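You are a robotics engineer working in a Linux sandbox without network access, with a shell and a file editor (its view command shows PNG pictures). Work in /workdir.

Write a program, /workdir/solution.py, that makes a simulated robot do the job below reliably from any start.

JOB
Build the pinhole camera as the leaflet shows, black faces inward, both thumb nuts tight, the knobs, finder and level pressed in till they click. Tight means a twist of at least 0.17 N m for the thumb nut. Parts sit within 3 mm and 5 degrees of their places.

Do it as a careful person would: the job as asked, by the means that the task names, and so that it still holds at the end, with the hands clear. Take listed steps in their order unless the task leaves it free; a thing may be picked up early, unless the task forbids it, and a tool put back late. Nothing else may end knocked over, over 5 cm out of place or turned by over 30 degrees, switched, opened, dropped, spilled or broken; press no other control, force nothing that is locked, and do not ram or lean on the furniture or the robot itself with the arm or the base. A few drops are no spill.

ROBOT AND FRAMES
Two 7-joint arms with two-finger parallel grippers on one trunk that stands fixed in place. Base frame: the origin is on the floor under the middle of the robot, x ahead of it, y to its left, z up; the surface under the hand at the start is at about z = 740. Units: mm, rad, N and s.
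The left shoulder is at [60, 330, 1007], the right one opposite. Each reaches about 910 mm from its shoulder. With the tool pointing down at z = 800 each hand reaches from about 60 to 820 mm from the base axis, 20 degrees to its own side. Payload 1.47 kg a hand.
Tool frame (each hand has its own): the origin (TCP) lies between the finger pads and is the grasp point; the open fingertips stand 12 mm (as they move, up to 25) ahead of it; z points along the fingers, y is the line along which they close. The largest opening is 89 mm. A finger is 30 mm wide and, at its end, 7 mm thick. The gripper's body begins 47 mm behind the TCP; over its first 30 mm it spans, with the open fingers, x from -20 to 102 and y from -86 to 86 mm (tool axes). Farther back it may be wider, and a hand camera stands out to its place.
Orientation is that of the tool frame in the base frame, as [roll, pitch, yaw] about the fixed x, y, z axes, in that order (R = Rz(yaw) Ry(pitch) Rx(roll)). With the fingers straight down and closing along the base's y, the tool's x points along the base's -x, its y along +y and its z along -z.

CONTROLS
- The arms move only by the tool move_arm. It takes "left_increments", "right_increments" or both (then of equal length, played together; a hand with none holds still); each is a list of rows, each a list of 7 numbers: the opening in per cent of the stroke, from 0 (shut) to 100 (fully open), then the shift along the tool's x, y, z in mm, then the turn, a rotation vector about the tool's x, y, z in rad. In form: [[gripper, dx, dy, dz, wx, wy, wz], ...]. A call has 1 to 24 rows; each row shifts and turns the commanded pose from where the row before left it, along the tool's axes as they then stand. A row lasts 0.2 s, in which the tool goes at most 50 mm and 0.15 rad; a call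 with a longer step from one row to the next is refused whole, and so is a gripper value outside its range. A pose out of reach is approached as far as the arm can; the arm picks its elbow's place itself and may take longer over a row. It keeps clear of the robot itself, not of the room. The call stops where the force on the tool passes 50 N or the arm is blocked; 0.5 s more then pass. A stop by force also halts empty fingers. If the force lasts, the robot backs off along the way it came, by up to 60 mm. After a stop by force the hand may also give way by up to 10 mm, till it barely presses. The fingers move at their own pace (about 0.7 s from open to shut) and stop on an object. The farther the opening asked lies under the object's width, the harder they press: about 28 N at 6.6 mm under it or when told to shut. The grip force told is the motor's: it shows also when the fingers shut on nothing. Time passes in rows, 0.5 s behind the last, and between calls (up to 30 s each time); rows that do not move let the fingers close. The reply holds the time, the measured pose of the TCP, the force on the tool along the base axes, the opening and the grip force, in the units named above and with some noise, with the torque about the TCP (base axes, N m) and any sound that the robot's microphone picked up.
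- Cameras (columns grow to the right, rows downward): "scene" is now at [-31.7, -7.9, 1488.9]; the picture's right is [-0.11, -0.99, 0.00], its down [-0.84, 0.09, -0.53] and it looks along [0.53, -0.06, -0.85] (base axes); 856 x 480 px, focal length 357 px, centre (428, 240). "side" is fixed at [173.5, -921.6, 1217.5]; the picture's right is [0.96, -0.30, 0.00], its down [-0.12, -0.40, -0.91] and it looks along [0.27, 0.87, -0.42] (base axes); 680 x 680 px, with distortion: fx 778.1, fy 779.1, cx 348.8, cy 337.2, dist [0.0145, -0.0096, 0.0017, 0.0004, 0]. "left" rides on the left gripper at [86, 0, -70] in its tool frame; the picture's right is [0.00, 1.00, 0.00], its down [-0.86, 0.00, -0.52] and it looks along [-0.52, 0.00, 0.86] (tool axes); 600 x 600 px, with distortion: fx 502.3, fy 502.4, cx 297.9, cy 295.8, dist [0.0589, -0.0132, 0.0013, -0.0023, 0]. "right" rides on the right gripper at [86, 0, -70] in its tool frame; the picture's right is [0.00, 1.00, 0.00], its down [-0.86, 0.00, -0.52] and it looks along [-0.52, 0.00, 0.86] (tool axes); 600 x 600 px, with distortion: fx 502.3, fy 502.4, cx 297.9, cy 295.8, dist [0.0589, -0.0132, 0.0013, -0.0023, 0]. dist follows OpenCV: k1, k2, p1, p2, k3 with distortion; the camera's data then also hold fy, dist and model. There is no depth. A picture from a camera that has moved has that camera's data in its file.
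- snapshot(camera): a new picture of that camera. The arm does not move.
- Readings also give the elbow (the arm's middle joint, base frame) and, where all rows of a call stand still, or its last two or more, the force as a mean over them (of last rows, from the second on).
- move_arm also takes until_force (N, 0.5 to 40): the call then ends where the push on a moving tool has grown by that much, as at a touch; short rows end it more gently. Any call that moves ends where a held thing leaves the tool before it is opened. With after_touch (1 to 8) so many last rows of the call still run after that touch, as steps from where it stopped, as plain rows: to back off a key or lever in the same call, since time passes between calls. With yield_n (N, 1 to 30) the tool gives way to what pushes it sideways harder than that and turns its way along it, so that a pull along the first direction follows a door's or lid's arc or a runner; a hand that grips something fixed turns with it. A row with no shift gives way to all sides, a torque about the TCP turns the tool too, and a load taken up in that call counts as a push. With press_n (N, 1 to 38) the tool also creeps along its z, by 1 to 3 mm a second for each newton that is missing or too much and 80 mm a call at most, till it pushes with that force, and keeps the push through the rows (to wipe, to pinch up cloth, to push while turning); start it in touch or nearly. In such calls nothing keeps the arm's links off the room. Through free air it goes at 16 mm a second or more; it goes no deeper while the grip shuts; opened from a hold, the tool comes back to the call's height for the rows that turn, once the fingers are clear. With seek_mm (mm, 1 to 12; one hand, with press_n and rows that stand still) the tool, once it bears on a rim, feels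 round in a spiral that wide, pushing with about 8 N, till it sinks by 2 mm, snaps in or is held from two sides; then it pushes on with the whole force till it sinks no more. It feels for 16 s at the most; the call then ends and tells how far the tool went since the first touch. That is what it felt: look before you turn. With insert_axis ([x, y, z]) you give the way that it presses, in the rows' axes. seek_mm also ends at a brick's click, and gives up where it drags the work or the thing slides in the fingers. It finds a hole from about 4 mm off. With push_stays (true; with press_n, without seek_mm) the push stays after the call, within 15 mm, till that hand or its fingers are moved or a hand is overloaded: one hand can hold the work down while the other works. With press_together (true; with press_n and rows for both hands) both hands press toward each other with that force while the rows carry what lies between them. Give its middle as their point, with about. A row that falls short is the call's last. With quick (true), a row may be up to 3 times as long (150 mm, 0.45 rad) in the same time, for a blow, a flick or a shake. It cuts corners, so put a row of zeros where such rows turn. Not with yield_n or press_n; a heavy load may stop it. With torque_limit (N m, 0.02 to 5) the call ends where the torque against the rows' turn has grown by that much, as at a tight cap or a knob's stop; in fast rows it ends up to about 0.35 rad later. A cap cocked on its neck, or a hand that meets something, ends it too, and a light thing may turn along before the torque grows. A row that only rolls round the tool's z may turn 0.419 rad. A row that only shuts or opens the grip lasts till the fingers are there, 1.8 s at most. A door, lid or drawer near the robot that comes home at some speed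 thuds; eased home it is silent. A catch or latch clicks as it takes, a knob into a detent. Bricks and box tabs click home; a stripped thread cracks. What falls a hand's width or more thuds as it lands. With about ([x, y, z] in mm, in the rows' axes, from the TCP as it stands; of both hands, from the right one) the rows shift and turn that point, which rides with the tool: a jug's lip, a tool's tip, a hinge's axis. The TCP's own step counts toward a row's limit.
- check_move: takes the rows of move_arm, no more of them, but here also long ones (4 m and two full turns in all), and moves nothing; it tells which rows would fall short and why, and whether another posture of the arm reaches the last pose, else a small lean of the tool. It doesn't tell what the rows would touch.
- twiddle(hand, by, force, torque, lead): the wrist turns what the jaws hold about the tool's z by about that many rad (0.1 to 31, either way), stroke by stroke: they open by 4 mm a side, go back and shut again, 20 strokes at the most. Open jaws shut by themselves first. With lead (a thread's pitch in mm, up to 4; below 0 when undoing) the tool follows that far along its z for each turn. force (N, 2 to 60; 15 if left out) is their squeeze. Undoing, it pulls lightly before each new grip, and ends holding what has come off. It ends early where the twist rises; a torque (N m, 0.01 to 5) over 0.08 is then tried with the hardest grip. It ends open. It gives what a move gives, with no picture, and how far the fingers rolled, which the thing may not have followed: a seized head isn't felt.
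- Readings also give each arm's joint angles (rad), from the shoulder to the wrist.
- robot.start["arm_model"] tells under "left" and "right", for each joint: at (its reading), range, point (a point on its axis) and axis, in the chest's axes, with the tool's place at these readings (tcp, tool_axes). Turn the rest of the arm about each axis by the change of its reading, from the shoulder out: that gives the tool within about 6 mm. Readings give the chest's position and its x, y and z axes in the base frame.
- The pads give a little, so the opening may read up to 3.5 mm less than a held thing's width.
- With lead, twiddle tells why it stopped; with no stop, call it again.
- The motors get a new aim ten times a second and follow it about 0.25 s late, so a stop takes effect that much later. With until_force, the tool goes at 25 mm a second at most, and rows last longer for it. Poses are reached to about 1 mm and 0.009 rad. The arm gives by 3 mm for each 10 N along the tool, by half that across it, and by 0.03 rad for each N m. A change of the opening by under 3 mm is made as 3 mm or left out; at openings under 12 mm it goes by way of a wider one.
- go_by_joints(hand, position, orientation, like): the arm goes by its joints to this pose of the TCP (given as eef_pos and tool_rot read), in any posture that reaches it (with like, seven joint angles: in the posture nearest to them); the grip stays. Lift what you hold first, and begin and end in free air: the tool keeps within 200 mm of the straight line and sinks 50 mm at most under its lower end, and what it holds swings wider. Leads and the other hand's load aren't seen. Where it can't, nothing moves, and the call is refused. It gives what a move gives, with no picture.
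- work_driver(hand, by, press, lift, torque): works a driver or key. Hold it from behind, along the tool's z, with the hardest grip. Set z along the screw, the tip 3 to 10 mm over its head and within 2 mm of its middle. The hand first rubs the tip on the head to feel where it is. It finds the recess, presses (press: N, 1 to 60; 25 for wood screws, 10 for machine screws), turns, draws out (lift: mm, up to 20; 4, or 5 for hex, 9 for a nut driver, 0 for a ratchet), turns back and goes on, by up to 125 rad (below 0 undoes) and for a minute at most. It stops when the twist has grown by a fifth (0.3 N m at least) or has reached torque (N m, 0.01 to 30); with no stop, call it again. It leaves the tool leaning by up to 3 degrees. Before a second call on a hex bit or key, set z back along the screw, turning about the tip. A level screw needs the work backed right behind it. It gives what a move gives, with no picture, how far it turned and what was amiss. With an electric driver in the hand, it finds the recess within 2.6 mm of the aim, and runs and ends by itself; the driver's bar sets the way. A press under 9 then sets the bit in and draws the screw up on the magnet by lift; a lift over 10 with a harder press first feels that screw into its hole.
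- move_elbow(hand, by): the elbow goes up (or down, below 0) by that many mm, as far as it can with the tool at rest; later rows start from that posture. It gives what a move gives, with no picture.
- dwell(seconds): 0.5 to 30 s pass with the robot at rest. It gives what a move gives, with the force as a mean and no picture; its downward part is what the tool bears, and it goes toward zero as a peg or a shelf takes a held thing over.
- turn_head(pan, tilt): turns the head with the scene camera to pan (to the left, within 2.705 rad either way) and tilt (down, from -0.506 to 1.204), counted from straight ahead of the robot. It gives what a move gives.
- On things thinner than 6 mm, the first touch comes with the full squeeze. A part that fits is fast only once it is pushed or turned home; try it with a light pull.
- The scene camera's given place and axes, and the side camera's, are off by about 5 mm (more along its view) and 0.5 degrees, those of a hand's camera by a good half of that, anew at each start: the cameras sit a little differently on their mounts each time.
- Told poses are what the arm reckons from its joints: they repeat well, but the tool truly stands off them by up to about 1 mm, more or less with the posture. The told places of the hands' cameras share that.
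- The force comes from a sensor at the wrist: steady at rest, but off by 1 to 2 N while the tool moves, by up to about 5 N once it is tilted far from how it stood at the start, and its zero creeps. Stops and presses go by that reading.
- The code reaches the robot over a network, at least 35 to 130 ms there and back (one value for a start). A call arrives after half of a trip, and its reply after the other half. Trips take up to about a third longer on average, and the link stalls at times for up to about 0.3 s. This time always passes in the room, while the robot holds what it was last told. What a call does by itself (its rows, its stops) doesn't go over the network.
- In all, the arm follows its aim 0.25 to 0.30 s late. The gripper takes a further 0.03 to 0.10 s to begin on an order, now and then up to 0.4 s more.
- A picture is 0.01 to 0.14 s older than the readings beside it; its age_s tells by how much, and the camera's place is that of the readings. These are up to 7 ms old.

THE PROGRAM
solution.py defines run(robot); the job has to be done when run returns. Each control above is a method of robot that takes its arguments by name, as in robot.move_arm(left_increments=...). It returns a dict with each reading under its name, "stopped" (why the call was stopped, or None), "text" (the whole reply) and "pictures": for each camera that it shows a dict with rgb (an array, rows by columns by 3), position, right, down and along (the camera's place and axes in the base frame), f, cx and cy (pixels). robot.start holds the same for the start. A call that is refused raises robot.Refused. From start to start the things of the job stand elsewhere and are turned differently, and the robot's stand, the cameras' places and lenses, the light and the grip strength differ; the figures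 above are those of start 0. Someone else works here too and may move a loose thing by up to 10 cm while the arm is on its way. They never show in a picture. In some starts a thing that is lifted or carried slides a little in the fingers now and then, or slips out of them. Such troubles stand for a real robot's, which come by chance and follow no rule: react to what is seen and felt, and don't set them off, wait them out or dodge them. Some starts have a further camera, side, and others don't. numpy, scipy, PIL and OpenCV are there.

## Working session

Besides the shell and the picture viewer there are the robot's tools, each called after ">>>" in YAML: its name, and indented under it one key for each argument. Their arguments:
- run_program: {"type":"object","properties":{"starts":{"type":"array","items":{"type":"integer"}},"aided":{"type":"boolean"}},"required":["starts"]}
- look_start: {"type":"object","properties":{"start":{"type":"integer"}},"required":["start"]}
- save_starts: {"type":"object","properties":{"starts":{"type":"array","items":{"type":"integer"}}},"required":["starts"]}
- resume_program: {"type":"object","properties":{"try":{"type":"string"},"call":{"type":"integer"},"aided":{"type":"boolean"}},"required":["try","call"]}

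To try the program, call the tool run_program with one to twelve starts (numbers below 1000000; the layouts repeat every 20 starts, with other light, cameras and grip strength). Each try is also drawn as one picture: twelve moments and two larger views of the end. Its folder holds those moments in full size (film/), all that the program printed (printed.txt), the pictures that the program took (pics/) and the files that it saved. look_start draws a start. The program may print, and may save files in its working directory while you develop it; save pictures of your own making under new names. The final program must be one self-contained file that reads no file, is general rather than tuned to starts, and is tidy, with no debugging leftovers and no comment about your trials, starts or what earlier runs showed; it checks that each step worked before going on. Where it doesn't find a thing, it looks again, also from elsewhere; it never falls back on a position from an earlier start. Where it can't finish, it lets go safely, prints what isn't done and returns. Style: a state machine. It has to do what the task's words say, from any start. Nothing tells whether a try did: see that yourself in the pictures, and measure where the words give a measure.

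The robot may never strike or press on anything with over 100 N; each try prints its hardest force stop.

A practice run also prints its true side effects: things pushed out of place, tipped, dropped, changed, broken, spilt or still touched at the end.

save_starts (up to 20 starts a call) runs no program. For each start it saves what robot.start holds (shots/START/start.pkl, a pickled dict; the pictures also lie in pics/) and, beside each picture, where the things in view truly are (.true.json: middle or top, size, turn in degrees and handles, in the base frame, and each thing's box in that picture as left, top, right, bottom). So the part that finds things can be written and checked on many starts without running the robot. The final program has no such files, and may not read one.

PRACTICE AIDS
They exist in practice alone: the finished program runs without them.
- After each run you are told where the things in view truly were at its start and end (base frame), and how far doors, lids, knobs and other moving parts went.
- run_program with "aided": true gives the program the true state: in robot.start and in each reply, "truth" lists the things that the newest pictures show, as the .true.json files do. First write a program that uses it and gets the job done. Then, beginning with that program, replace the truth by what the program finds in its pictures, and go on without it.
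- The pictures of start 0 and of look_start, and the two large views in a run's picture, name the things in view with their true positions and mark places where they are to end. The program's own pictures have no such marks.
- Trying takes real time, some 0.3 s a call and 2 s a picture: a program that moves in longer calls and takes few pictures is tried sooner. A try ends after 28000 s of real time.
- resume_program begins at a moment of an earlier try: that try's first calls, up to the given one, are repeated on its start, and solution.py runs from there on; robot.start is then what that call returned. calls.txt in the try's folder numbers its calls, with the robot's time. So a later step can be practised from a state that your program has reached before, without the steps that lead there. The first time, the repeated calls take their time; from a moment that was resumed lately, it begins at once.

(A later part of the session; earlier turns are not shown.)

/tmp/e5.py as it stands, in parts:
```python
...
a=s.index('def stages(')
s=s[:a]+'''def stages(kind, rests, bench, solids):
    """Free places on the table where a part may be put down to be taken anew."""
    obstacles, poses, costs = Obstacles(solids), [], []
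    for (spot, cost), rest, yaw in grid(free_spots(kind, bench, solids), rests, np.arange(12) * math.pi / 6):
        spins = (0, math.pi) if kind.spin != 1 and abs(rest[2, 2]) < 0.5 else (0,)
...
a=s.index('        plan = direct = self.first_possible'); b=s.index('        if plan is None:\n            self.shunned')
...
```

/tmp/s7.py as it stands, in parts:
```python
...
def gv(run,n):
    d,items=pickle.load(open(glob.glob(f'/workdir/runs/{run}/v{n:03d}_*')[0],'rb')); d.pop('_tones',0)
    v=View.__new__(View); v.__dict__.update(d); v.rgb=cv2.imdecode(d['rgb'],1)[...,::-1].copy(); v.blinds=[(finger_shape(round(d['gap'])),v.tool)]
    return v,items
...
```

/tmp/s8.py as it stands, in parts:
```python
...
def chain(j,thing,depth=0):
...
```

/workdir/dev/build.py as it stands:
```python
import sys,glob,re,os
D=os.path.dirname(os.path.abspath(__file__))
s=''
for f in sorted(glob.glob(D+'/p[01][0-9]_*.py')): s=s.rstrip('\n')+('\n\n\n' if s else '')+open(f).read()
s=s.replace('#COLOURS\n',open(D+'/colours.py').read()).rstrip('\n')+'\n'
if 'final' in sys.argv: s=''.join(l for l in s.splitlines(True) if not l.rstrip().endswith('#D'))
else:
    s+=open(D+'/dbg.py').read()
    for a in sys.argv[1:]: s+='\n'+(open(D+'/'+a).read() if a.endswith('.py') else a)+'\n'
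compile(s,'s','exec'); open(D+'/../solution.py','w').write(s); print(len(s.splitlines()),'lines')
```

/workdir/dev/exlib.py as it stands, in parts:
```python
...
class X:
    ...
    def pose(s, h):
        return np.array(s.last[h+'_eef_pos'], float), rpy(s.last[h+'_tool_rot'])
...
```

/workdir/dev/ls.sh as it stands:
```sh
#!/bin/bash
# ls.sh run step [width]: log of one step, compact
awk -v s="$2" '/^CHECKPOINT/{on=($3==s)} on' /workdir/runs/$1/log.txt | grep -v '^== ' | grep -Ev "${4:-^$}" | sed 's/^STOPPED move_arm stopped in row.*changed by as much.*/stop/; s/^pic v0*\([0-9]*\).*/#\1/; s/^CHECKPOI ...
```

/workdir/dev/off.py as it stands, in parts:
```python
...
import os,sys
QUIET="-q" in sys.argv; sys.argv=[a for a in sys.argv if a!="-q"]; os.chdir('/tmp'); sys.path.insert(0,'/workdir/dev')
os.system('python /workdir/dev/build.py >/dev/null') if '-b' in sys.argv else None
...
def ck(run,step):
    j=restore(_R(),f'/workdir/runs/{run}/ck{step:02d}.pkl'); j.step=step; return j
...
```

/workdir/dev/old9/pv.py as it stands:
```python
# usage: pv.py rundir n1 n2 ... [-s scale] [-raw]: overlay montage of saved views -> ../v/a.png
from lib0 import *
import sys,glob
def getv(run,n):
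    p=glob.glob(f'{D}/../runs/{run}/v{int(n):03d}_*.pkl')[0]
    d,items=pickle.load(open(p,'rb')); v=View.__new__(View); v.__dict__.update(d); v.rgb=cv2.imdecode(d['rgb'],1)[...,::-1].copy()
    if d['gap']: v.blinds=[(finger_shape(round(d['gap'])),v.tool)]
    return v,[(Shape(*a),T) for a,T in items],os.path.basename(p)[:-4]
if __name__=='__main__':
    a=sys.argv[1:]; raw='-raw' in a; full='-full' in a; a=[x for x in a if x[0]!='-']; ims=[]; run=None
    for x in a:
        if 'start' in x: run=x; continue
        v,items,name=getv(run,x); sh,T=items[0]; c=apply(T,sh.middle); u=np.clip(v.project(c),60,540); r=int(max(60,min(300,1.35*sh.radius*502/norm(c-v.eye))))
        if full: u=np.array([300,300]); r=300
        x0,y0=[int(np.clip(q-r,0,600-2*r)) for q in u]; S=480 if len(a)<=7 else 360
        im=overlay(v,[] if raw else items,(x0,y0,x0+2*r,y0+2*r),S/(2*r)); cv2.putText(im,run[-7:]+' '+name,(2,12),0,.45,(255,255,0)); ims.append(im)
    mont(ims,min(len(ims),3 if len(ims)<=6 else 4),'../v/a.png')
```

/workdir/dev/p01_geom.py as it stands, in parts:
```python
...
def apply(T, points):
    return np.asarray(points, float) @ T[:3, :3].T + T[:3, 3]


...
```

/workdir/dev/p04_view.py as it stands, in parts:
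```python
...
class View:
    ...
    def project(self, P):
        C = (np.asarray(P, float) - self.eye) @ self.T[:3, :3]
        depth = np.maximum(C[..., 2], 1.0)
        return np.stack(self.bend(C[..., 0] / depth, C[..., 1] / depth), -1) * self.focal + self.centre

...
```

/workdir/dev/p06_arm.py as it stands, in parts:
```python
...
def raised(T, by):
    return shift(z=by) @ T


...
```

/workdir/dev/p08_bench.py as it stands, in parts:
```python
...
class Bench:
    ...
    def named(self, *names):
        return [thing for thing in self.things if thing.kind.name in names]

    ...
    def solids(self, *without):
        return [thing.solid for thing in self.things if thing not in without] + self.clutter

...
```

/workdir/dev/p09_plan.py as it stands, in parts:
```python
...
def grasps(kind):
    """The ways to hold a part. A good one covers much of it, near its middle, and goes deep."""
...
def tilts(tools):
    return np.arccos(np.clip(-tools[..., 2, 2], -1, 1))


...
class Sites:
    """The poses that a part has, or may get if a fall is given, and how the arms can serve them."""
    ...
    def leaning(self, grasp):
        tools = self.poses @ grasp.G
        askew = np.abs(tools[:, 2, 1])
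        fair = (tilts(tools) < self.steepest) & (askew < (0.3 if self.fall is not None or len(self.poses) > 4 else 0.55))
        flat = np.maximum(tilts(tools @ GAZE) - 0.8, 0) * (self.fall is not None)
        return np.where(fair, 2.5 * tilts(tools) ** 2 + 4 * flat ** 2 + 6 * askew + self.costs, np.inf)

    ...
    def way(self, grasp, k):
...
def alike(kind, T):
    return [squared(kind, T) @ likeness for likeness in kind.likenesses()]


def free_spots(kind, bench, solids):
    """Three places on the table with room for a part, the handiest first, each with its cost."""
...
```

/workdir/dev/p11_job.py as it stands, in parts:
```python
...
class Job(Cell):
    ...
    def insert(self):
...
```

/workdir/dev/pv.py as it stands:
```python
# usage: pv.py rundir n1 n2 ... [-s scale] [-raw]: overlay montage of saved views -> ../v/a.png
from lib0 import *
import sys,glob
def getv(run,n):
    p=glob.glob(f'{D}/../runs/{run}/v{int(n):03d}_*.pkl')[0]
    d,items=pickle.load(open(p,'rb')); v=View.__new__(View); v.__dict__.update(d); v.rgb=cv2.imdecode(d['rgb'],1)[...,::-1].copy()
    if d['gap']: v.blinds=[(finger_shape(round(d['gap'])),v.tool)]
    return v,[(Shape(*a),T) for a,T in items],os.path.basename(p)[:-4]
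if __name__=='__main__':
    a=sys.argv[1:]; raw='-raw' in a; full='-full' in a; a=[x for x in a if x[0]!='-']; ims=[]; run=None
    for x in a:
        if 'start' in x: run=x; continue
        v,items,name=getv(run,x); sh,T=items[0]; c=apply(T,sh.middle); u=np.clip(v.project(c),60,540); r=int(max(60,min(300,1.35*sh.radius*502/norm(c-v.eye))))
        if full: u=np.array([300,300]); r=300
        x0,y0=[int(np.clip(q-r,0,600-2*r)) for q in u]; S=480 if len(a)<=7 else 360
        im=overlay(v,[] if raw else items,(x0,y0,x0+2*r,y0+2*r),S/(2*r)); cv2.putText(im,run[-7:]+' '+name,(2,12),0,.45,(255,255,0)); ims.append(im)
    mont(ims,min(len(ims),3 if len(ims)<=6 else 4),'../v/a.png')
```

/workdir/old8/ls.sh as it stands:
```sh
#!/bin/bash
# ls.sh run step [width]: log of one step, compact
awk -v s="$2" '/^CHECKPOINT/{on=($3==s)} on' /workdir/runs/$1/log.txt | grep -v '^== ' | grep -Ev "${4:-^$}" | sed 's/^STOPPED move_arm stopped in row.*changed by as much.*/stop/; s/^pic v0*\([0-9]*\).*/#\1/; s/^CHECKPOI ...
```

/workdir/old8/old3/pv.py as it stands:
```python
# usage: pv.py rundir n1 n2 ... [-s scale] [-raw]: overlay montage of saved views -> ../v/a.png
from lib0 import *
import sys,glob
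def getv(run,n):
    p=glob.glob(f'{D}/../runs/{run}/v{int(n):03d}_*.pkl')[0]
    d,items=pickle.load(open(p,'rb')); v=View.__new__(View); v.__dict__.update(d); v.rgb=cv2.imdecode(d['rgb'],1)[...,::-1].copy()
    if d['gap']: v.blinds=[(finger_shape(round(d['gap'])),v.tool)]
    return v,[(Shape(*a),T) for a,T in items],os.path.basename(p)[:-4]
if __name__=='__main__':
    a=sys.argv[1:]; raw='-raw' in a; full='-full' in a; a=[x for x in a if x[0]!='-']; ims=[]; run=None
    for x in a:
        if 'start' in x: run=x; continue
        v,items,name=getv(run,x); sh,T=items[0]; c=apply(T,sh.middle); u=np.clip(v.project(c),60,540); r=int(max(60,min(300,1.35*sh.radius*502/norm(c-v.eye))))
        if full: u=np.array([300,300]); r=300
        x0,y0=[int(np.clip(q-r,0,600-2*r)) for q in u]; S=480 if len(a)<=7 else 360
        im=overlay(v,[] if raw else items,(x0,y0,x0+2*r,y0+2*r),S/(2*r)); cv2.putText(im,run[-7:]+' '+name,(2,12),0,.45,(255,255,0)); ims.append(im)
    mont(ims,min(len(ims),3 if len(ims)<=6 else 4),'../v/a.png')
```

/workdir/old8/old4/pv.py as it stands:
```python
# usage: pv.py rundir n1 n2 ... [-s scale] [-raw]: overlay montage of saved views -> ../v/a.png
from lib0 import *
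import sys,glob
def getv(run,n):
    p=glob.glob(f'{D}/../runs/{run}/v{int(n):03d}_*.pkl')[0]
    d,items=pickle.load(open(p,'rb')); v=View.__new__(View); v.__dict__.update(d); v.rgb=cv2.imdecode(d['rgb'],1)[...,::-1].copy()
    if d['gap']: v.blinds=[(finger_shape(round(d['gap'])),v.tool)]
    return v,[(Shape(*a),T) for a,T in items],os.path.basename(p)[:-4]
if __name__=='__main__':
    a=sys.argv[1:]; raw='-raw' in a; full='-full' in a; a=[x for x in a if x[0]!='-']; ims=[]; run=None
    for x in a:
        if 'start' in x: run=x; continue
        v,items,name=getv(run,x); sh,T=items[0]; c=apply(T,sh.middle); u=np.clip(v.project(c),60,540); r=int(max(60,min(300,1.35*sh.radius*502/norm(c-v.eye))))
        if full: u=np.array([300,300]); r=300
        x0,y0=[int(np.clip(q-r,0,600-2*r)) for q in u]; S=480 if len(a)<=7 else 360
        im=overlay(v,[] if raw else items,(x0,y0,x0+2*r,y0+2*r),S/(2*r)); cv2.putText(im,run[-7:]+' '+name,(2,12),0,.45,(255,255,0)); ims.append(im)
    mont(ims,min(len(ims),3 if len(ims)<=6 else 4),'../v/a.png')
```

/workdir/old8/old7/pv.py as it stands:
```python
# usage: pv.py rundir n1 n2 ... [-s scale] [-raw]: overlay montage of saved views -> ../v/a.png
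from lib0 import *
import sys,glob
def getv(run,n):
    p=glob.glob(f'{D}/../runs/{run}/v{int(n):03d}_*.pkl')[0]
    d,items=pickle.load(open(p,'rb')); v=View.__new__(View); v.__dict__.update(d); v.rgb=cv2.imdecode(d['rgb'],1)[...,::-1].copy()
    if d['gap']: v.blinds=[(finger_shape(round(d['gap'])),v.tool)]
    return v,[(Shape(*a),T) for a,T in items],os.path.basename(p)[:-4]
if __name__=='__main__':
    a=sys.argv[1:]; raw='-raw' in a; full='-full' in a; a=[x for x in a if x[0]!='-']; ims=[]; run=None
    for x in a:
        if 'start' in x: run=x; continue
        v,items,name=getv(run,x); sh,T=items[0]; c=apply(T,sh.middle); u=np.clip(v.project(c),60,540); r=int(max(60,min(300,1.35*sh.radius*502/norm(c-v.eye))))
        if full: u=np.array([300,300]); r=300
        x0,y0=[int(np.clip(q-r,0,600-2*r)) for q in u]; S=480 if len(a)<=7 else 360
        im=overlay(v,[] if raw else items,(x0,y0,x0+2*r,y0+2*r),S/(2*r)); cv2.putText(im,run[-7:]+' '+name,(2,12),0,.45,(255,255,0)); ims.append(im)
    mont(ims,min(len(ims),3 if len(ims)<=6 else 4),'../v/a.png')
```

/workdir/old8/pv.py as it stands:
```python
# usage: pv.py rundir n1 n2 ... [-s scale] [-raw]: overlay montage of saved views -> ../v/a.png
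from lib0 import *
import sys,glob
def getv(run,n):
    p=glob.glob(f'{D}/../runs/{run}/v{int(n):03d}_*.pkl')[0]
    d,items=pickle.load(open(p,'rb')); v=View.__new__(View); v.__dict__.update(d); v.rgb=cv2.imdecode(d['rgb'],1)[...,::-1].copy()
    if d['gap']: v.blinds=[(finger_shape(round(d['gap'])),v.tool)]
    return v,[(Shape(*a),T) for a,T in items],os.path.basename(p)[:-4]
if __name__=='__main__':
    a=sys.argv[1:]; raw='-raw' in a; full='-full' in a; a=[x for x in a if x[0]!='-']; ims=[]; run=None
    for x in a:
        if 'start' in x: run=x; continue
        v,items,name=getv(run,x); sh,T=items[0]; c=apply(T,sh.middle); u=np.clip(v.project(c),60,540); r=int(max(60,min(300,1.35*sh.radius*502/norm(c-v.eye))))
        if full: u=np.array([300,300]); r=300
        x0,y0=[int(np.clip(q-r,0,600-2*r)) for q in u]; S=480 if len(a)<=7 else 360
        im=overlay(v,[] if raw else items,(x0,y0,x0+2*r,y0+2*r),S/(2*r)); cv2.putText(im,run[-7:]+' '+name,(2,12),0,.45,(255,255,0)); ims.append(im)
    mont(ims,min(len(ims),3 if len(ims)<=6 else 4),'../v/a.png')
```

View /workdir/v/a.png

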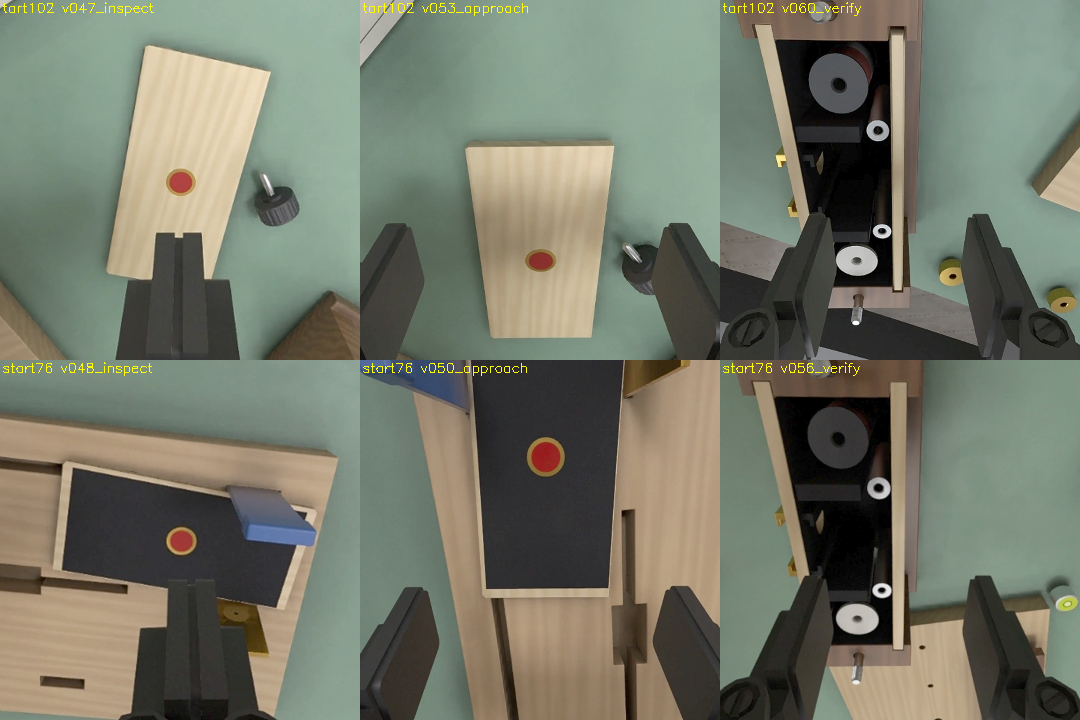

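```bash
cd /workdir/dev; export OMP_NUM_THREADS=1; cat > /tmp/e1.py <<'E'
import sys; sys.path.insert(0,'/workdir/dev')
from pv import *
ims=[]
for run,n,pts in (('038_start102',47,((74,-3,0),(74,-3,70),(-74,-3,0),(-74,-3,70))),('038_start102',49,((74,-3,0),(74,-3,70),(-74,-3,0),(-74,-3,70))),('038_start102',60,((74,0,70),(-74,0,70))),('038_start76',56,((74,0,70),(-74,0,70)))):
    v,items,name=getv(run,n); sh,T=items[0]
    for p in pts:
        u=np.clip(v.project(apply(T,p)),30,569).astype(int)
        im=v.rgb[u[1]-30:u[1]+30,u[0]-30:u[0]+30]; im=cv2.resize(im,(330,330),interpolation=cv2.INTER_CUBIC); cv2.putText(im,f'{n} {p}',(2,14),0,.5,(255,0,0)); ims.append(im)
cv2.imwrite('/workdir/v/a.png',np.vstack([np.hstack(ims[k:k+4]) for k in (0,4,8)])[...,::-1])
E
python /tmp/e1.py
```

```text
(no output)
```

View /workdir/v/a.png

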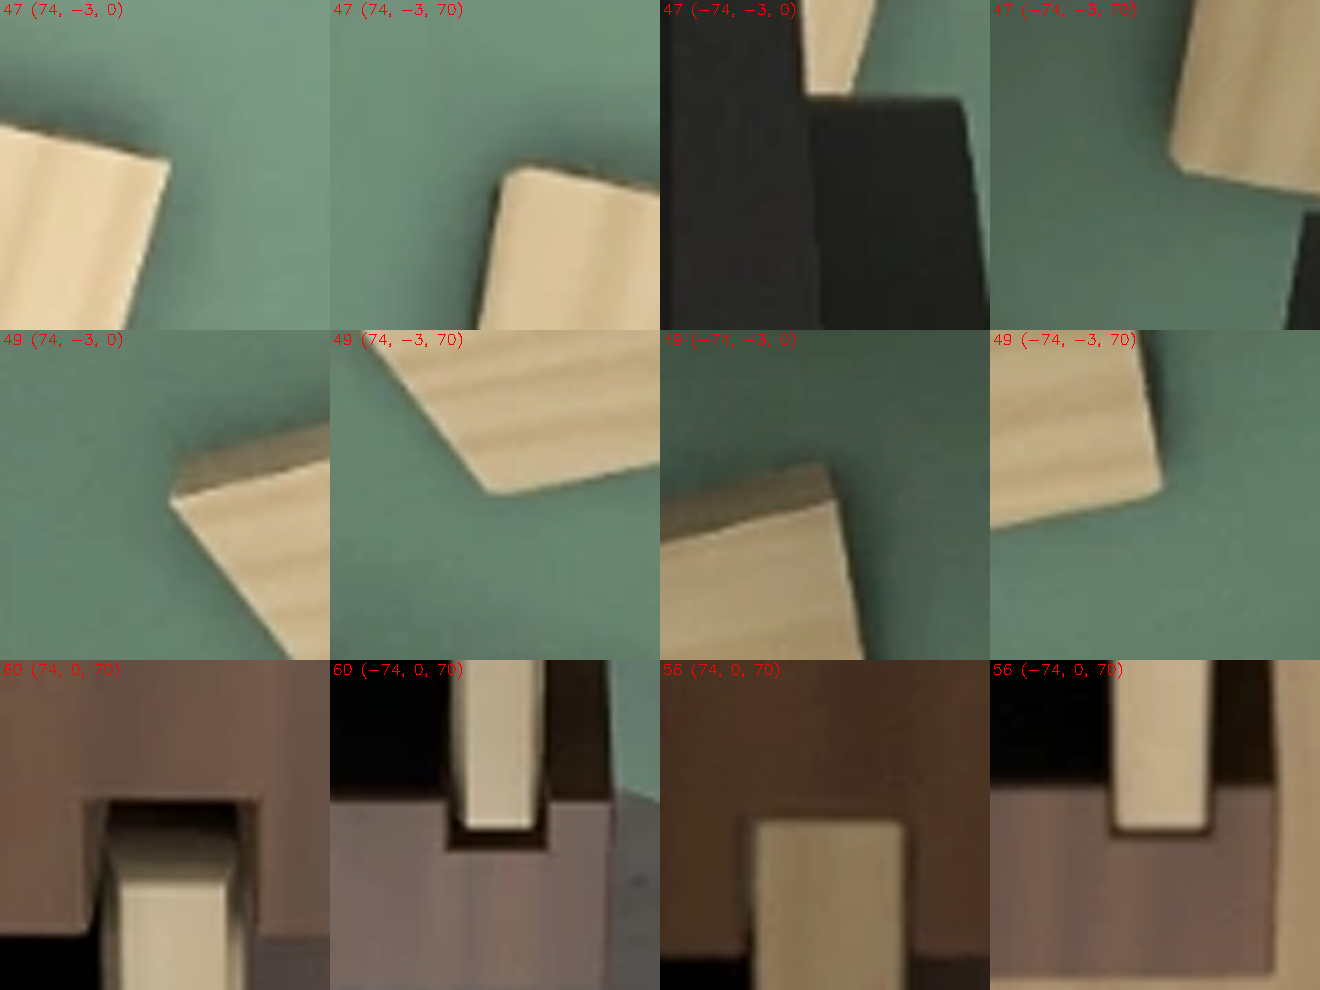

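```bash
cd /workdir/dev; export OMP_NUM_THREADS=1; for a in "76 16" "100 9" "101 3" "102 18" "105 16"; do set -- $a; ./ls.sh 038_start$1 $2 100 '^(base|host|load|loose|lead|told|lean)' | sed 's/.*DEVDROP/DEVDROP/' | cut -c1-1100; done; cat > /tmp/m.py <<'E'
import sys,cv2,numpy as np,glob
ims=[]
for r in sys.argv[1:]:
    f=sorted(glob.glob(f'/workdir/runs/{r}/film/*')); print(f[-3:])
E
python /tmp/m.py 038_start76
```

```text
DEVDROP level [611.4 -204.5 883.4]|SOUND heard thud|TROUBLE carry dropped on purpose|#99|#100|#101|#102|#103|#104|#105|TROUBLE search no level is found|#106|#107|#108|#109|#110|#111|#112|TROUBLE search no level is found|#113|#114|#115|#116|#117|#118|#119|TROUBLE search no level is found|#120|#121|#122|#123|#124|#125|#126|TROUBLE search no level is found|#127|#128|#129|#130|#131|#132|#133|TROUBLE search no level is found|#134|#135|#136|#137|#138|#139|#140|TROUBLE search no level is found|#141|#142|#143|#144|#145|#146|#147|TROUBLE search no level is found|#148|#149|#150|#151|#152|#153|#154|TROUBLE search no level is found|
DEVDROP window panel [528.4 92.1 912.2]|TROUBLE carry dropped on purpose|#65|#66|#67|#68|#69|#70|#71|TROUBLE search no window panel is found|#72|#73|#74|#75|#76|#77|#78|TROUBLE search no window panel is found|#79|#80|#81|#82|#83|#84|#85|TROUBLE search no window panel is found|#86|#87|#88|#89|#90|#91|#92|TROUBLE search no window panel is found|#93|#94|#95|#96|#97|#98|#99|TROUBLE search no window panel is found|#100|#101|#102|#103|#104|#105|#106|TROUBLE search no window panel is found|#107|#108|#109|#110|#111|#112|#113|TROUBLE search no window panel is found|#114|#115|#116|#117|#118|#119|#120|seek window panel [542.8 100.9 796.9] 1.00 1.11 0.70 0.40|inspect window panel moved [2.5 0.1 -0.0] 2.57 zz 1.00 merit 1.36 0.89 0.47 -0.85|#121|inspect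 window panel NOT FOUND [3.9 0.1 -0.0] 2.33 zz 1.00 merit 0.47 0.16 0.31 -1.01|#122|TROUBLE inspect the window panel isn't where it was seen|
DEVDROP baffle [458.4 239.0 914.7]|SOUND heard thud|TROUBLE carry dropped on purpose|seek baffle [458.5 192.2 754.4] -0.00 1.32 0.83 0.50|#14|inspect baffle NOT FOUND [-5.1 -4.0 -10.5] 90.06 zz 0.00 merit 1.00 0.73 0.27 -0.66|#15|inspect baffle NOT FOUND [0.5 -0.2 0.0] 0.95 zz 0.00 merit 0.56 0.48 0.15 -0.29|#16|TROUBLE inspect the baffle isn't where it was seen|#17|#18|#19|#20|#21|#22|#23|seek baffle [771.0 -372.5 774.3] 1.00 0.67 0.67 0.70|inspect baffle moved [8.9 -18.2 -0.0] 35.85 zz 1.00 merit 1.01 0.55 0.46 -0.81|#24|inspect baffle NOT FOUND [12.5 -14.9 0.0] 9.17 zz 1.00 merit 0.77 0.33 0.43 -0.51|#25|TROUBLE inspect the baffle isn't where it was seen|#26|#27|#28|seek baffle [276.0 104.1 754.4] -0.00 1.24 0.54 0.80|#29|inspect baffle moved [2.9 -6.7 19.8] 94.52 zz -1.00 merit 1.07 0.76 0.56 0.02|#30|inspect baffle NOT FOUND [8.1 -2.3 19.9] 90.23 zz 1.00 merit 0.87 0.87 0.22 -0.03|#31|TROUBLE inspect the baffle isn't where it was seen|seek baffle [468.2 176.0 774.3] 1.00 1.56 0.86 0.70|#32|inspect baffle NOT FOUND [-3.1 -2.7 0.0] 0.25 zz 1.00 merit 0.92 0.54 0.38 -0.62|#33|inspe
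DEVDROP shutter [622.0 265.0 948.8]|SOUND heard thud|TROUBLE carry dropped on purpose|#126|#127|#128|#129|#130|#131|#132|TROUBLE search no shutter is found|#133|#134|#135|#136|#137|#138|#139|TROUBLE search no shutter is found|#140|#141|#142|#143|#144|#145|#146|seek shutter [406.7 -501.6 788.0] 1.00 0.85 0.58 0.27|inspect shutter NOT FOUND [13.1 -22.3 0.0] 177.75 zz 1.00 merit 0.73 0.45 0.28 -1.34|#147|inspect shutter NOT FOUND [-4.6 -22.5 -0.0] 0.10 zz 1.00 merit 0.72 0.60 0.12 -1.52|#148|TROUBLE inspect the shutter isn't where it was seen|#149|#150|#151|#152|#153|#154|#155|TROUBLE search no shutter is found|#156|#157|#158|#159|#160|#161|#162|seek shutter [462.6 -501.5 788.0] 1.00 0.67 0.41 0.25|inspect shutter NOT FOUND [-3.9 -22.7 -0.0] 0.30 zz 1.00 merit 0.88 0.57 0.30 -1.37|#163|inspect shutter NOT FOUND [-4.9 -22.5 -0.0] 1.00 zz 1.00 merit 0.72 0.56 0.16 -1.42|#164|TROUBLE inspect the shutter isn't where it was seen|#165|#166|#167|#168|#169|#170|#171|TROUBLE search no shutter is found|#172|#173|#174|#175|#176|#177|#178|TROUBLE search no shutter is found|#179|#180|#181|#182|#183|
CK step 16 level call 971|inspect level moved [-0.3 0.3 0.0] 2.76 zz 1.00 merit 1.61 0.87 0.74 -0.88|#150|plan level  left 3.54 tip [-2.0 0.0 1.3] tilts 0.03 0.00 gap 35 early 1.00|approach level moved [0.3 0.7 0.0] 2.84 zz 1.00 merit 1.51 0.78 0.72 -0.83|#151|gap 18.70 19 [0.1 -0.3 0.3]|STOPPED move_arm stopped in row 2 (left hand): the held thing left the tool; the commanded pose is n|SOUND heard thud|TROUBLE carry the part has slipped out of the fingers|#152|#153|#154|#155|#156|#157|#158|seek level [381.9 184.6 749.4] 0.00 0.98 0.77 0.50|inspect level moved [4.5 -3.7 0.0] 179.71 zz -0.00 merit 1.22 0.79 0.71 0.07|#159|inspect level moved [-0.7 -0.3 0.1] 1.17 zz 0.00 merit 1.07 0.65 0.54 -0.21|#160|TROUBLE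 make_plan no way to take the level|#161|#162|#163|#164|seek level [733.6 -169.6 749.4] -0.00 1.56 0.88 0.68|#165|inspect level NOT FOUND [-0.0 -7.3 17.3] 153.68 zz 0.66 merit 0.28 -0.04 0.44 -0.20|#166|inspect level NOT FOUND [-0.4 6.5 -0.9] 155.15 zz 0.79 merit -0.05 -0.24 0.19 -0.43|#167|TROUBLE inspect the level isn't where it was seen|#168|#169|#170|#171|#172|#173|#174|TROUBL
['/workdir/runs/038_start76/film/09_1051s.png', '/workdir/runs/038_start76/film/10_1296s.png', '/workdir/runs/038_start76/film/11_1451s.png']
```

```bash
cd /workdir/dev; export OMP_NUM_THREADS=1; python pv.py 038_start76 99 100 038_start100 65 038_start101 15 038_start102 126 038_start105 152 -raw -full
```

```text
(no output)
```

View /workdir/v/a.png

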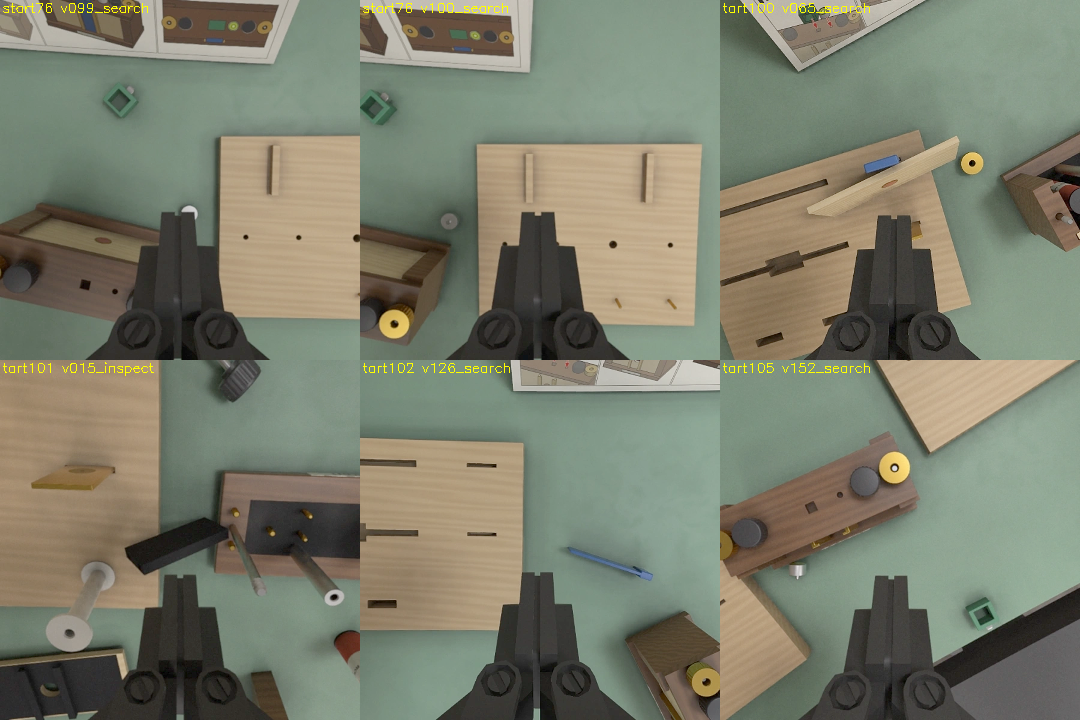

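```bash
cd /workdir/dev; export OMP_NUM_THREADS=1; cat p04_view.py | sed -n 1,227p; ./ls.sh 038_start103 10 100 '^(base|host|load|loose|lead|told|lean)' | sed 's/.*DEVDROP/DEVDROP/' | cut -c1-600
```

```text
# ---------------------------------------------------------------- pictures and edge fitting

LINEAR = ((np.arange(256) / 255) ** 2.2).astype(np.float32)


class View:
    """One picture with its camera's pose; blinds are (shape, pose) that hide things in it."""

    def __init__(self, picture):
        self.rgb = np.asarray(picture["rgb"])
        axes = np.column_stack([picture["right"], picture["down"], picture["along"]])
        self.T, self.tool = pose(picture["position"], Rotation.from_matrix(axes).as_matrix()), None
        self.focal = np.array([picture["f"], picture.get("fy", picture["f"])], float)
        self.centre = np.array([picture["cx"], picture["cy"]], float)
        self.dist = np.asarray(picture.get("dist", np.zeros(5)), float)
        self.size = np.array(self.rgb.shape[1::-1])
        self.blinds = []

    @property
    def eye(self):
        return self.T[:3, 3]

    def tones(self):
        """The picture in linear light, smoothed a little and scaled to a middle of one."""
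        smooth = cv2.GaussianBlur(LINEAR[self.rgb], (0, 0), 0.7)
        return smooth / max(0.03, np.median(smooth[::8, ::8, 1]))

    def ridges(self):
        """For eight directions, how clear an edge with that normal is near each pixel (0 to 255)."""
        gx, gy = (cv2.Sobel(self.tones, -1, *order, scale=1 / 8) for order in ((1, 0), (0, 1)))
        xx, xy, yy = ((a * b).sum(2) for a, b in ((gx, gx), (gx, gy), (gy, gy)))
        scale = 50 / (self.tones.mean(2) + 0.06) ** 0.7
        slopes = [scale * np.sqrt(np.abs(c * c * xx + 2 * c * s * xy + s * s * yy))
                  for c, s in ((math.cos(k * math.pi / 8), math.sin(k * math.pi / 8)) for k in range(8))]
        clear = (np.maximum(slopes[k] - 1.3 * slopes[k - 4] - 1, 0) for k in range(8))
        return np.array([cv2.blur(cv2.dilate((255 * c / (c + 4)).astype(np.uint8), None), (3, 3)) for c in clear])

    def bend(self, x, y):
        k1, k2, p1, p2, k3 = self.dist
        r2 = np.minimum(x * x + y * y, 2.0)
        k = 1 + r2 * (k1 + r2 * (k2 + r2 * k3))
        return (x * k + 2 * p1 * x * y + p2 * (r2 + 2 * x * x),
                y * k + p1 * (r2 + 2 * y * y) + 2 * p2 * x * y)

    def project(self, P):
        C = (np.asarray(P, float) - self.eye) @ self.T[:3, :3]
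        depth = np.maximum(C[..., 2], 1.0)
        return np.stack(self.bend(C[..., 0] / depth, C[..., 1] / depth), -1) * self.focal + self.centre

    def rays(self, pixels):
        goal = (np.asarray(pixels, float) - self.centre) / self.focal
        q = goal.copy()
        for _ in range(4):
            q += goal - np.stack(self.bend(q[..., 0], q[..., 1]), -1)
        return np.concatenate([q, np.ones_like(q[..., :1])], -1) @ self.T[:3, :3].T

    def on_level(self, pixels, z):
        rays = self.rays(pixels)
        return self.eye + rays * ((z - self.eye[2]) / np.minimum(rays[..., 2], -1e-3))[..., None]

    def within(self, pixels, margin=4):
        return ((pixels >= margin) & (pixels < self.size - margin)).all(-1)

    def sees(self, P, solids=(), grow=0.0):
        """Which points lie in the picture with nothing of solids or the blinds before them."""
        seen = self.within(self.project(P))
        rays = P - self.eye
        reach = 1 - 0.5 / np.linalg.norm(rays, axis=1)
        for group, margin in ((solids, grow), (self.blinds, 0.0)):
            for shape, T in group:
                eye = (self.eye - T[:3, 3]) @ T[:3, :3]
                seen &= shape.cast(eye, rays @ T[:3, :3], margin - 0.03)[0] > reach
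        return seen

    def outline(self, shape, T, others=()):
        """The visible edge samples of a shape at pose T: points and tangents in its frame."""
        P, D = shape.edges(apply(inv(T), self.eye))
        W = apply(T, P)
        seen = self.sees(W, [(shape, T)])
        seen[seen] = self.sees(W[seen], others, 0.4)
        seen &= np.abs((unit(W - self.eye) * (D @ T[:3, :3].T)).sum(1)) < 0.985
        return P[seen], D[seen]

    def normals(self, W, D):
        """Pixels of world points and the unit normals there of edges that run along D."""
        pixels = self.project(W)
        along = unit(self.project(W + 0.2 * D) - pixels)
        return pixels, np.stack([-along[..., 1], along[..., 0]], -1)

    def steps(self, pixels, normals, reach):
        """Colour steps across each edge: the offsets and strengths of the four clearest."""
        s = np.arange(-reach - 2, reach + 3, dtype=np.float32)
        along = np.stack([normals[:, 1], -normals[:, 0]], -1)
        profile = 0
        for side in (-1.3, 0.0, 1.3):
            at = ((pixels + side * along)[:, None] + s[:, None] * normals[:, None]).astype(np.float32)
            profile = profile + cv2.remap(self.tones, at, None, cv2.INTER_CUBIC,
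                                          borderMode=cv2.BORDER_REPLICATE) / 3
        slope = np.linalg.norm(profile[:, 2:] - profile[:, :-2], axis=2) / 2
        before, here, after = slope[:, :-2], slope[:, 1:-1], slope[:, 2:]
        peak = (here >= before) & (here > after)
        offset = s[2:-2] + 0.5 * (before - after) / np.minimum(before - 2 * here + after, -1e-6)
        strength = np.where(peak, 50 * here / (np.abs(profile[:, 2:-2].mean(2)) + 0.06) ** 0.7, 0)
        best = np.argsort(-strength, 1)[:, :4]
        return np.take_along_axis(offset, best, 1), np.take_along_axis(strength, best, 1)


class Track:
    """A shape's edge samples in one view, with the steps found near them."""

    def __init__(self, view, shape, T, others, reach):
        self.view = view
        self.P, D = view.outline(shape, T, others)
        if len(self.P):
            self.pixels, self.normals = view.normals(apply(T, self.P), D @ T[:3, :3].T)
            self.offsets, self.strengths = view.steps(self.pixels, self.normals, reach)

    def lengths(self):
        """How much of the picture's edges each sample stands for."""
        crowd = cKDTree(self.pixels).query(self.pixels, 12, distance_upper_bound=10)[0]
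        return 1 / np.exp(-crowd ** 2 / 25).sum(1)

    def match(self, T, width):
        """World points, misses in pixels, weights, and how a miss grows with a point's shift."""
        view, W = self.view, apply(T, self.P)
        moved = ((view.project(W) - self.pixels) * self.normals).sum(1)
        misses = moved[:, None] - self.offsets
        clear = np.clip((self.strengths - EDGE_NOISE) / (2 * EDGE_NOISE), 0, 1)
        clear = clear * np.sqrt(self.strengths / (self.strengths.max(1, keepdims=True) + 1e-6))
        weights = clear / (1 + (misses / width) ** 2) ** 2
        pick = (np.arange(len(W)), weights.argmax(1))
        C = (W - view.eye) @ view.T[:3, :3]
        g = self.normals * view.focal / C[:, 2:]
        g = np.column_stack([g, -(g * C[:, :2]).sum(1) / C[:, 2]]) @ view.T[:3, :3].T
        return W, misses[pick], weights[pick], g


EDGE_NOISE = 2.2
COARSE, FINE = (12, 7, 4, 3), (5, 3)


def snapped(shape, T, view, span, others=(), axes=((1, 0, 0), (0, 1, 0)), count=33):
    """How well a pose's edges lie on the picture's at the best shift along two axes, and that pose."""
    P, D = view.outline(shape, T, others)
    if len(P) < 10:
        return 0.0, T
    few = slice(None, None, 1 + len(P) // 150)
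    W = apply(T, P[few])
    normals = view.normals(W, D[few] @ T[:3, :3].T)[1]
    directions = np.rint(np.arctan2(normals[:, 1], normals[:, 0]) * 8 / math.pi).astype(int) % 8
    steps = np.linspace(-span, span, count)
    shifts = np.array(list(itertools.product(steps, steps))) @ np.asarray(axes, float)
    u, v = np.clip(np.rint(view.project(W + shifts[:, None])), 0, view.size - 1).astype(int).T
    scores = view.ridges[directions[:, None], v, u].mean(0) - 10 * (shifts ** 2).sum(1) / span ** 2
    return scores.max(), pose(shifts[scores.argmax()]) @ T


def snap(*arguments):
    return snapped(*arguments)[1]


def twist(step, frame, about):
    """The world motion for a step (shift, turn) along the axes of frame about a point."""
    R = rot(frame @ step[3:])
    return pose(about - R @ about + frame @ step[:3], R)


def fit(shape, T, views, freedom, frame=np.eye(3), about=None, others=(), reaches=FINE):
    """Fits a shape's pose to the edges in views.

    freedom holds the spreads allowed for shifts along and turns about the axes of frame.
    Returns the pose, the share of its edges that the pictures bear out, and the evidence for it:
    the length of the edges seen less that of those missed, with edges that overlap counted once.
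    """
    about = apply(T, shape.middle) if about is None else about
    stiffness = 1 / np.maximum(np.asarray(freedom, float), 1e-6) ** 2
    start, total, tracks = T, np.zeros(6), []
    for reach in reaches:
        tracks = [t for t in (Track(v, shape, T, others, reach) for v in views) if len(t.P)]
        if not tracks:
            return start, 0.0, 0
        for width in (0.7 * reach, 0.45 * reach, 0.3 * reach):
            H, b = np.diag(stiffness), stiffness * total
            for track in tracks:
                W, miss, weight, g = track.match(T, width)
                J = np.hstack([g @ frame, cross(W - about - frame @ total[:3], g) @ frame])
                weight = weight / (0.5 * width) ** 2 / 3
                H, b = H + (J.T * weight) @ J, b + J.T @ (weight * miss)
            total = total - np.linalg.solve(H, b)
            T = twist(total, frame, about) @ start
    weights = np.concatenate([t.match(T, 1.5)[2] for t in tracks])
    return T, float(weights.mean()), float((weights - 0.3) @ np.concatenate([t.lengths() for t in tracks]))


def calibrate(shape, T, views, mount, offsets):
    """Fits how a hand's camera sits on its mount to views of a thing that stands on the table.

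    offsets are the shifts of the camera that lay the thing roughly on its picture in each view.
    Returns the camera's pose in the tool frame, the thing's pose and the share of edges borne out.
    """
    spreads = [3.5] * 3 + [0.006] * 3 + [10, 10, 0.4, 0.002, 0.002, 0.06] + [0.4] * 3 * len(views)
    stiffness = 1 / np.array(spreads) ** 2
    start, about, total = T, T[:3, 3], np.concatenate([np.zeros(12), *offsets])
    for view, offset in zip(views, offsets):
        view.T = pose(offset) @ view.tool @ mount
    for reach in (9, 7) + FINE:
        tracks = [(k, Track(view, shape, T, (), reach)) for k, view in enumerate(views)]
        tracks = [(k, track) for k, track in tracks if len(track.P)]
        for width in (0.7 * reach, 0.45 * reach, 0.3 * reach):
            H, b = np.diag(stiffness), stiffness * total
            for k, track in tracks:
                W, miss, weight, g = track.match(T, width)
                R, J = track.view.T[:3, :3], np.zeros((len(W), len(spreads)))
                J[:, :6] = -np.hstack([g @ R, cross(W - track.view.eye, g) @ R])
                J[:, 6:12] = np.hstack([g, cross(W - about, g)])
                J[:, 12 + 3 * k:15 + 3 * k] = -g
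                weight = weight / (0.5 * width) ** 2 / 3
                H, b = H + (J.T * weight) @ J, b + J.T @ (weight * miss)
            total = total - np.linalg.solve(H, b)
            error, T = pose(total[:3], rot(total[3:6])), twist(total[6:12], np.eye(3), about) @ start
            for view, offset in zip(views, total[12:].reshape(-1, 3)):
                view.T = pose(offset) @ view.tool @ mount @ error
    return mount @ error, T, float(np.mean([t.match(T, 1.5)[2].mean() for _, t in tracks] or 0.0))


DEVDROP pinhole plate [511.4 65.0 921.9]|SOUND heard thud|TROUBLE carry dropped on purpose|seek pinhole plate [478.0 74.0 741.2] 0.00 1.77 0.96 0.81|#56|inspect pinhole plate moved [-1.0 -0.0 0.0] 0.45 zz -0.00 merit 1.69 0.95 0.74 -0.93|#57|TROUBLE make_plan no way to take the pinhole plate|inspect pinhole plate moved [-0.2 0.1 0.0] 0.07 zz -0.00 merit 1.66 0.95 0.71 -0.92|#58|TROUBLE make_plan no way to take the pinhole plate|inspect pinhole plate moved [0.4 -0.3 0.0] 0.10 zz -0.00 merit 1.68 0.95 0.73 -0.94|#59|TROUBLE make_plan no way to take the pinhole plate|inspect pinhole plate moved [
```

```bash
cd /workdir/dev; export OMP_NUM_THREADS=1; python build.py; cat > /tmp/e5.py <<'E'
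import sys; sys.path.insert(0,'/tmp')
from s7 import *
from s8 import chain
j=ck('038_start103',10); j.within_reach=lambda p:True; b=j.bench; kind=j.kind
v,items=gv('038_start103',57); T=items[0][1]
th=b.named('pinhole plate')[0]; th.T=T; th.slotted=False; th.sure=True; j.thing=th
print(T)
for dz in (0,0.3,1):
    S=Sites(alike(kind,raised(T,dz)),[]); out={}
    for g in grasps(kind):
        c=S.leaning(g)
        for k in np.flatnonzero(np.isfinite(c)):
            cost,site=S.way(g,k)
            if site: key=(g.family[0],round(g.family[1]*57.3),round(tilts(site.tool)*57.3)); out[key]=min(out.get(key,99),round(float(cost+g.cost),1))
    print(dz,sorted(out.items()))
print(sorted({(g.family[0],round(g.family[1]*57.3)) for g in grasps(kind)}))
print(chain(j,th))
p=free_spots(kind,b,b.solids(th))[0][0]; th.T=pose((p[0]-T[0,3],p[1]-T[1,3],0))@T; print(chain(j,th))
E
python /tmp/e5.py -q; sed -n '/^def tip_at/,/^class Obstacles/p' p02_shape.py p06_arm.py p07_route.py | head -90; python pv.py 038_start103 56 -full
```

```text
2918 lines
[[ -0.87   0.    -0.5  494.22]
 [  0.5   -0.    -0.87 103.77]
 [ -0.    -1.    -0.   741.22]
 [  0.     0.     0.     1.  ]]
0 [((0, 90, 0), 14.8)]
0.3 [((0, 90, 0), 14.4)]
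1 [((0, 90, 0), 14.1)]
[(0, 0), (0, 15), (0, 30), (0, 45), (0, 60), (0, 75), (0, 90), (0, 105), (0, 120), (0, 135), (0, 150), (0, 165), (0, 180), (1, 0), (1, 15), (1, 30), (1, 45), (1, 60), (1, 75), (1, 90), (1, 105), (1, 120), (1, 135), (1, 150), (1, 165), (1, 180)]
 NOWAY(5s)
 Hr19.7/0-41>19.7/49-0
def tip_at(gap):
    """How far the fingertips stand ahead of the TCP at an opening."""
    lean = (35.465 - (STROKE - gap) / 2) / 55
    return 55 * math.sqrt(1 - lean * lean) - 30.04


@functools.lru_cache(maxsize=64)
def hand_balls(gap):
    """The hand at an opening as balls in the tool frame: middles and radii."""
    balls = []
    for back, side in itertools.product((0, 2.5, 5, 8, 12, 16, 21, 27, 34, 42), BOTH):
        wide = min(16.0, 12 + 0.8 * back)
        thick = float(np.interp(back, (0, 12, 20, 45), (7, 8.5, 15, 26)))
        rim = [(x, y) for x in np.linspace(-wide, wide, 9) for y in (0, thick)]
        rim += [(k * wide, y * thick) for k in BOTH for y in (0.33, 0.67)]
        balls += [(x, side * (gap / 2 + y), tip_at(gap) - back, 0) for x, y in rim]
    balls += [(0, y * (0.37 * gap + 24), -68, 22) for y in np.linspace(-1, 1, 7)]
    for k in BOTH:
        balls += [(0, k * (gap / 2 + 20), tip_at(gap) - 58, 16), (0, k * (0.37 * gap + 37), tip_at(gap) - 67, 16),
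                  (84, k * 10, -70, 22), (0, k * 15, -100, 36), (-43, k * 8, -88, 16), (-43, k * 8, -105, 16)]
    balls += [(55, 0, -100, 24), (0, 0, -140, 45), (0, 0, -200, 50), (0, 0, -245, 55)]
    balls = np.array(balls)
    return balls[:, :3], balls[:, 3]


@functools.lru_cache(maxsize=64)
def finger_shape(gap):
    """What the fingers hide from the hand's own camera."""
    tip = tip_at(gap) + 1.2
    layers = ((0, 14, 8.5), (14, 40, 17), (40, 70, 42))
    return Shape([box(35, (k * max(gap / 2 - 1.6, gap / 4), k * (gap / 2 + thick)), (tip - far, tip - near), "black")
                  for k in BOTH for near, far, thick in layers], step=50)


@functools.lru_cache(maxsize=64)
def hand_shape(gap):
    """A hand and its wrist, for the other hand to keep clear of."""
    body = [box(50, 0.74 * gap + 108, (-100, -20), "black"), box((0, 106), 64, (-125, -47), "black"),
            cyl(120, (-330, -75), "black")]
    return Shape(finger_shape(gap).solids + body, step=50)


def between(A, B, count):
    """Poses at even steps from A, which is left out, to B."""
    swing = rotvec(A[:3, :3].T @ B[:3, :3])
    return [pose(A[:3, 3] + t * (B[:3, 3] - A[:3, 3]), A[:3, :3] @ rot(t * swing))
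            for t in np.arange(1, count + 1) / count]


def raised(T, by):
    return shift(z=by) @ T


class Chain:
    """An arm's kinematics, from the robot's own model of its joints."""

    def __init__(self, model, chest):
        self.at, self.limits = np.array(model["at"]), np.array(model["range"])
        self.points = apply(chest, model["point"])
        self.axes = unit(np.array(model["axis"]) @ chest[:3, :3].T)
        self.tool = chest @ pose(model["tcp"], Rotation.from_matrix(
            np.array(model["tool_axes"]).T).as_matrix())
        self.sense = np.sign(self.axes[6] @ self.tool[:3, 2])
        self.skews = np.array([cross(axis, np.eye(3)).T for axis in self.axes])

    def forward(self, Q):
        """For rows of joint angles: the tool's poses, and each joint's point and axis."""
        T = np.tile(np.eye(4), (len(Q), 1, 1))
        step, points, axes = T.copy(), [], []
        for point, axis, K, angle in zip(self.points, self.axes, self.skews, (Q - self.at).T):
            points.append(T[:, :3, :3] @ point + T[:, :3, 3])
            axes.append(T[:, :3, :3] @ axis)
            angle = angle[:, None, None]
            step[:, :3, :3] = np.eye(3) + np.sin(angle) * K + (1 - np.cos(angle)) * (K @ K)
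            step[:, :3, 3] = point - step[:, :3, :3] @ point
            T = T @ step
        return T @ self.tool, np.stack(points, 1), np.stack(axes, 1)

    def room(self, Q):
        return np.minimum(Q - self.limits[:, 0], self.limits[:, 1] - Q)

    def solve(self, goals, seed):
        """Joint angles for each goal and how awkward they are (inf where it isn't reached)."""
        goals = np.asarray(goals)
        Q = np.tile(seed, (len(goals), 1))
        for _ in range(24):
            T, points, axes = self.forward(Q)
            z = T[:, :3, 2]
            miss = np.hstack([(goals[:, :3, 3] - T[:, :3, 3]) / 300, goals[:, :3, 2] - z])
            ease = np.clip(self.room(Q) / 0.3, 0.15, 1)
```

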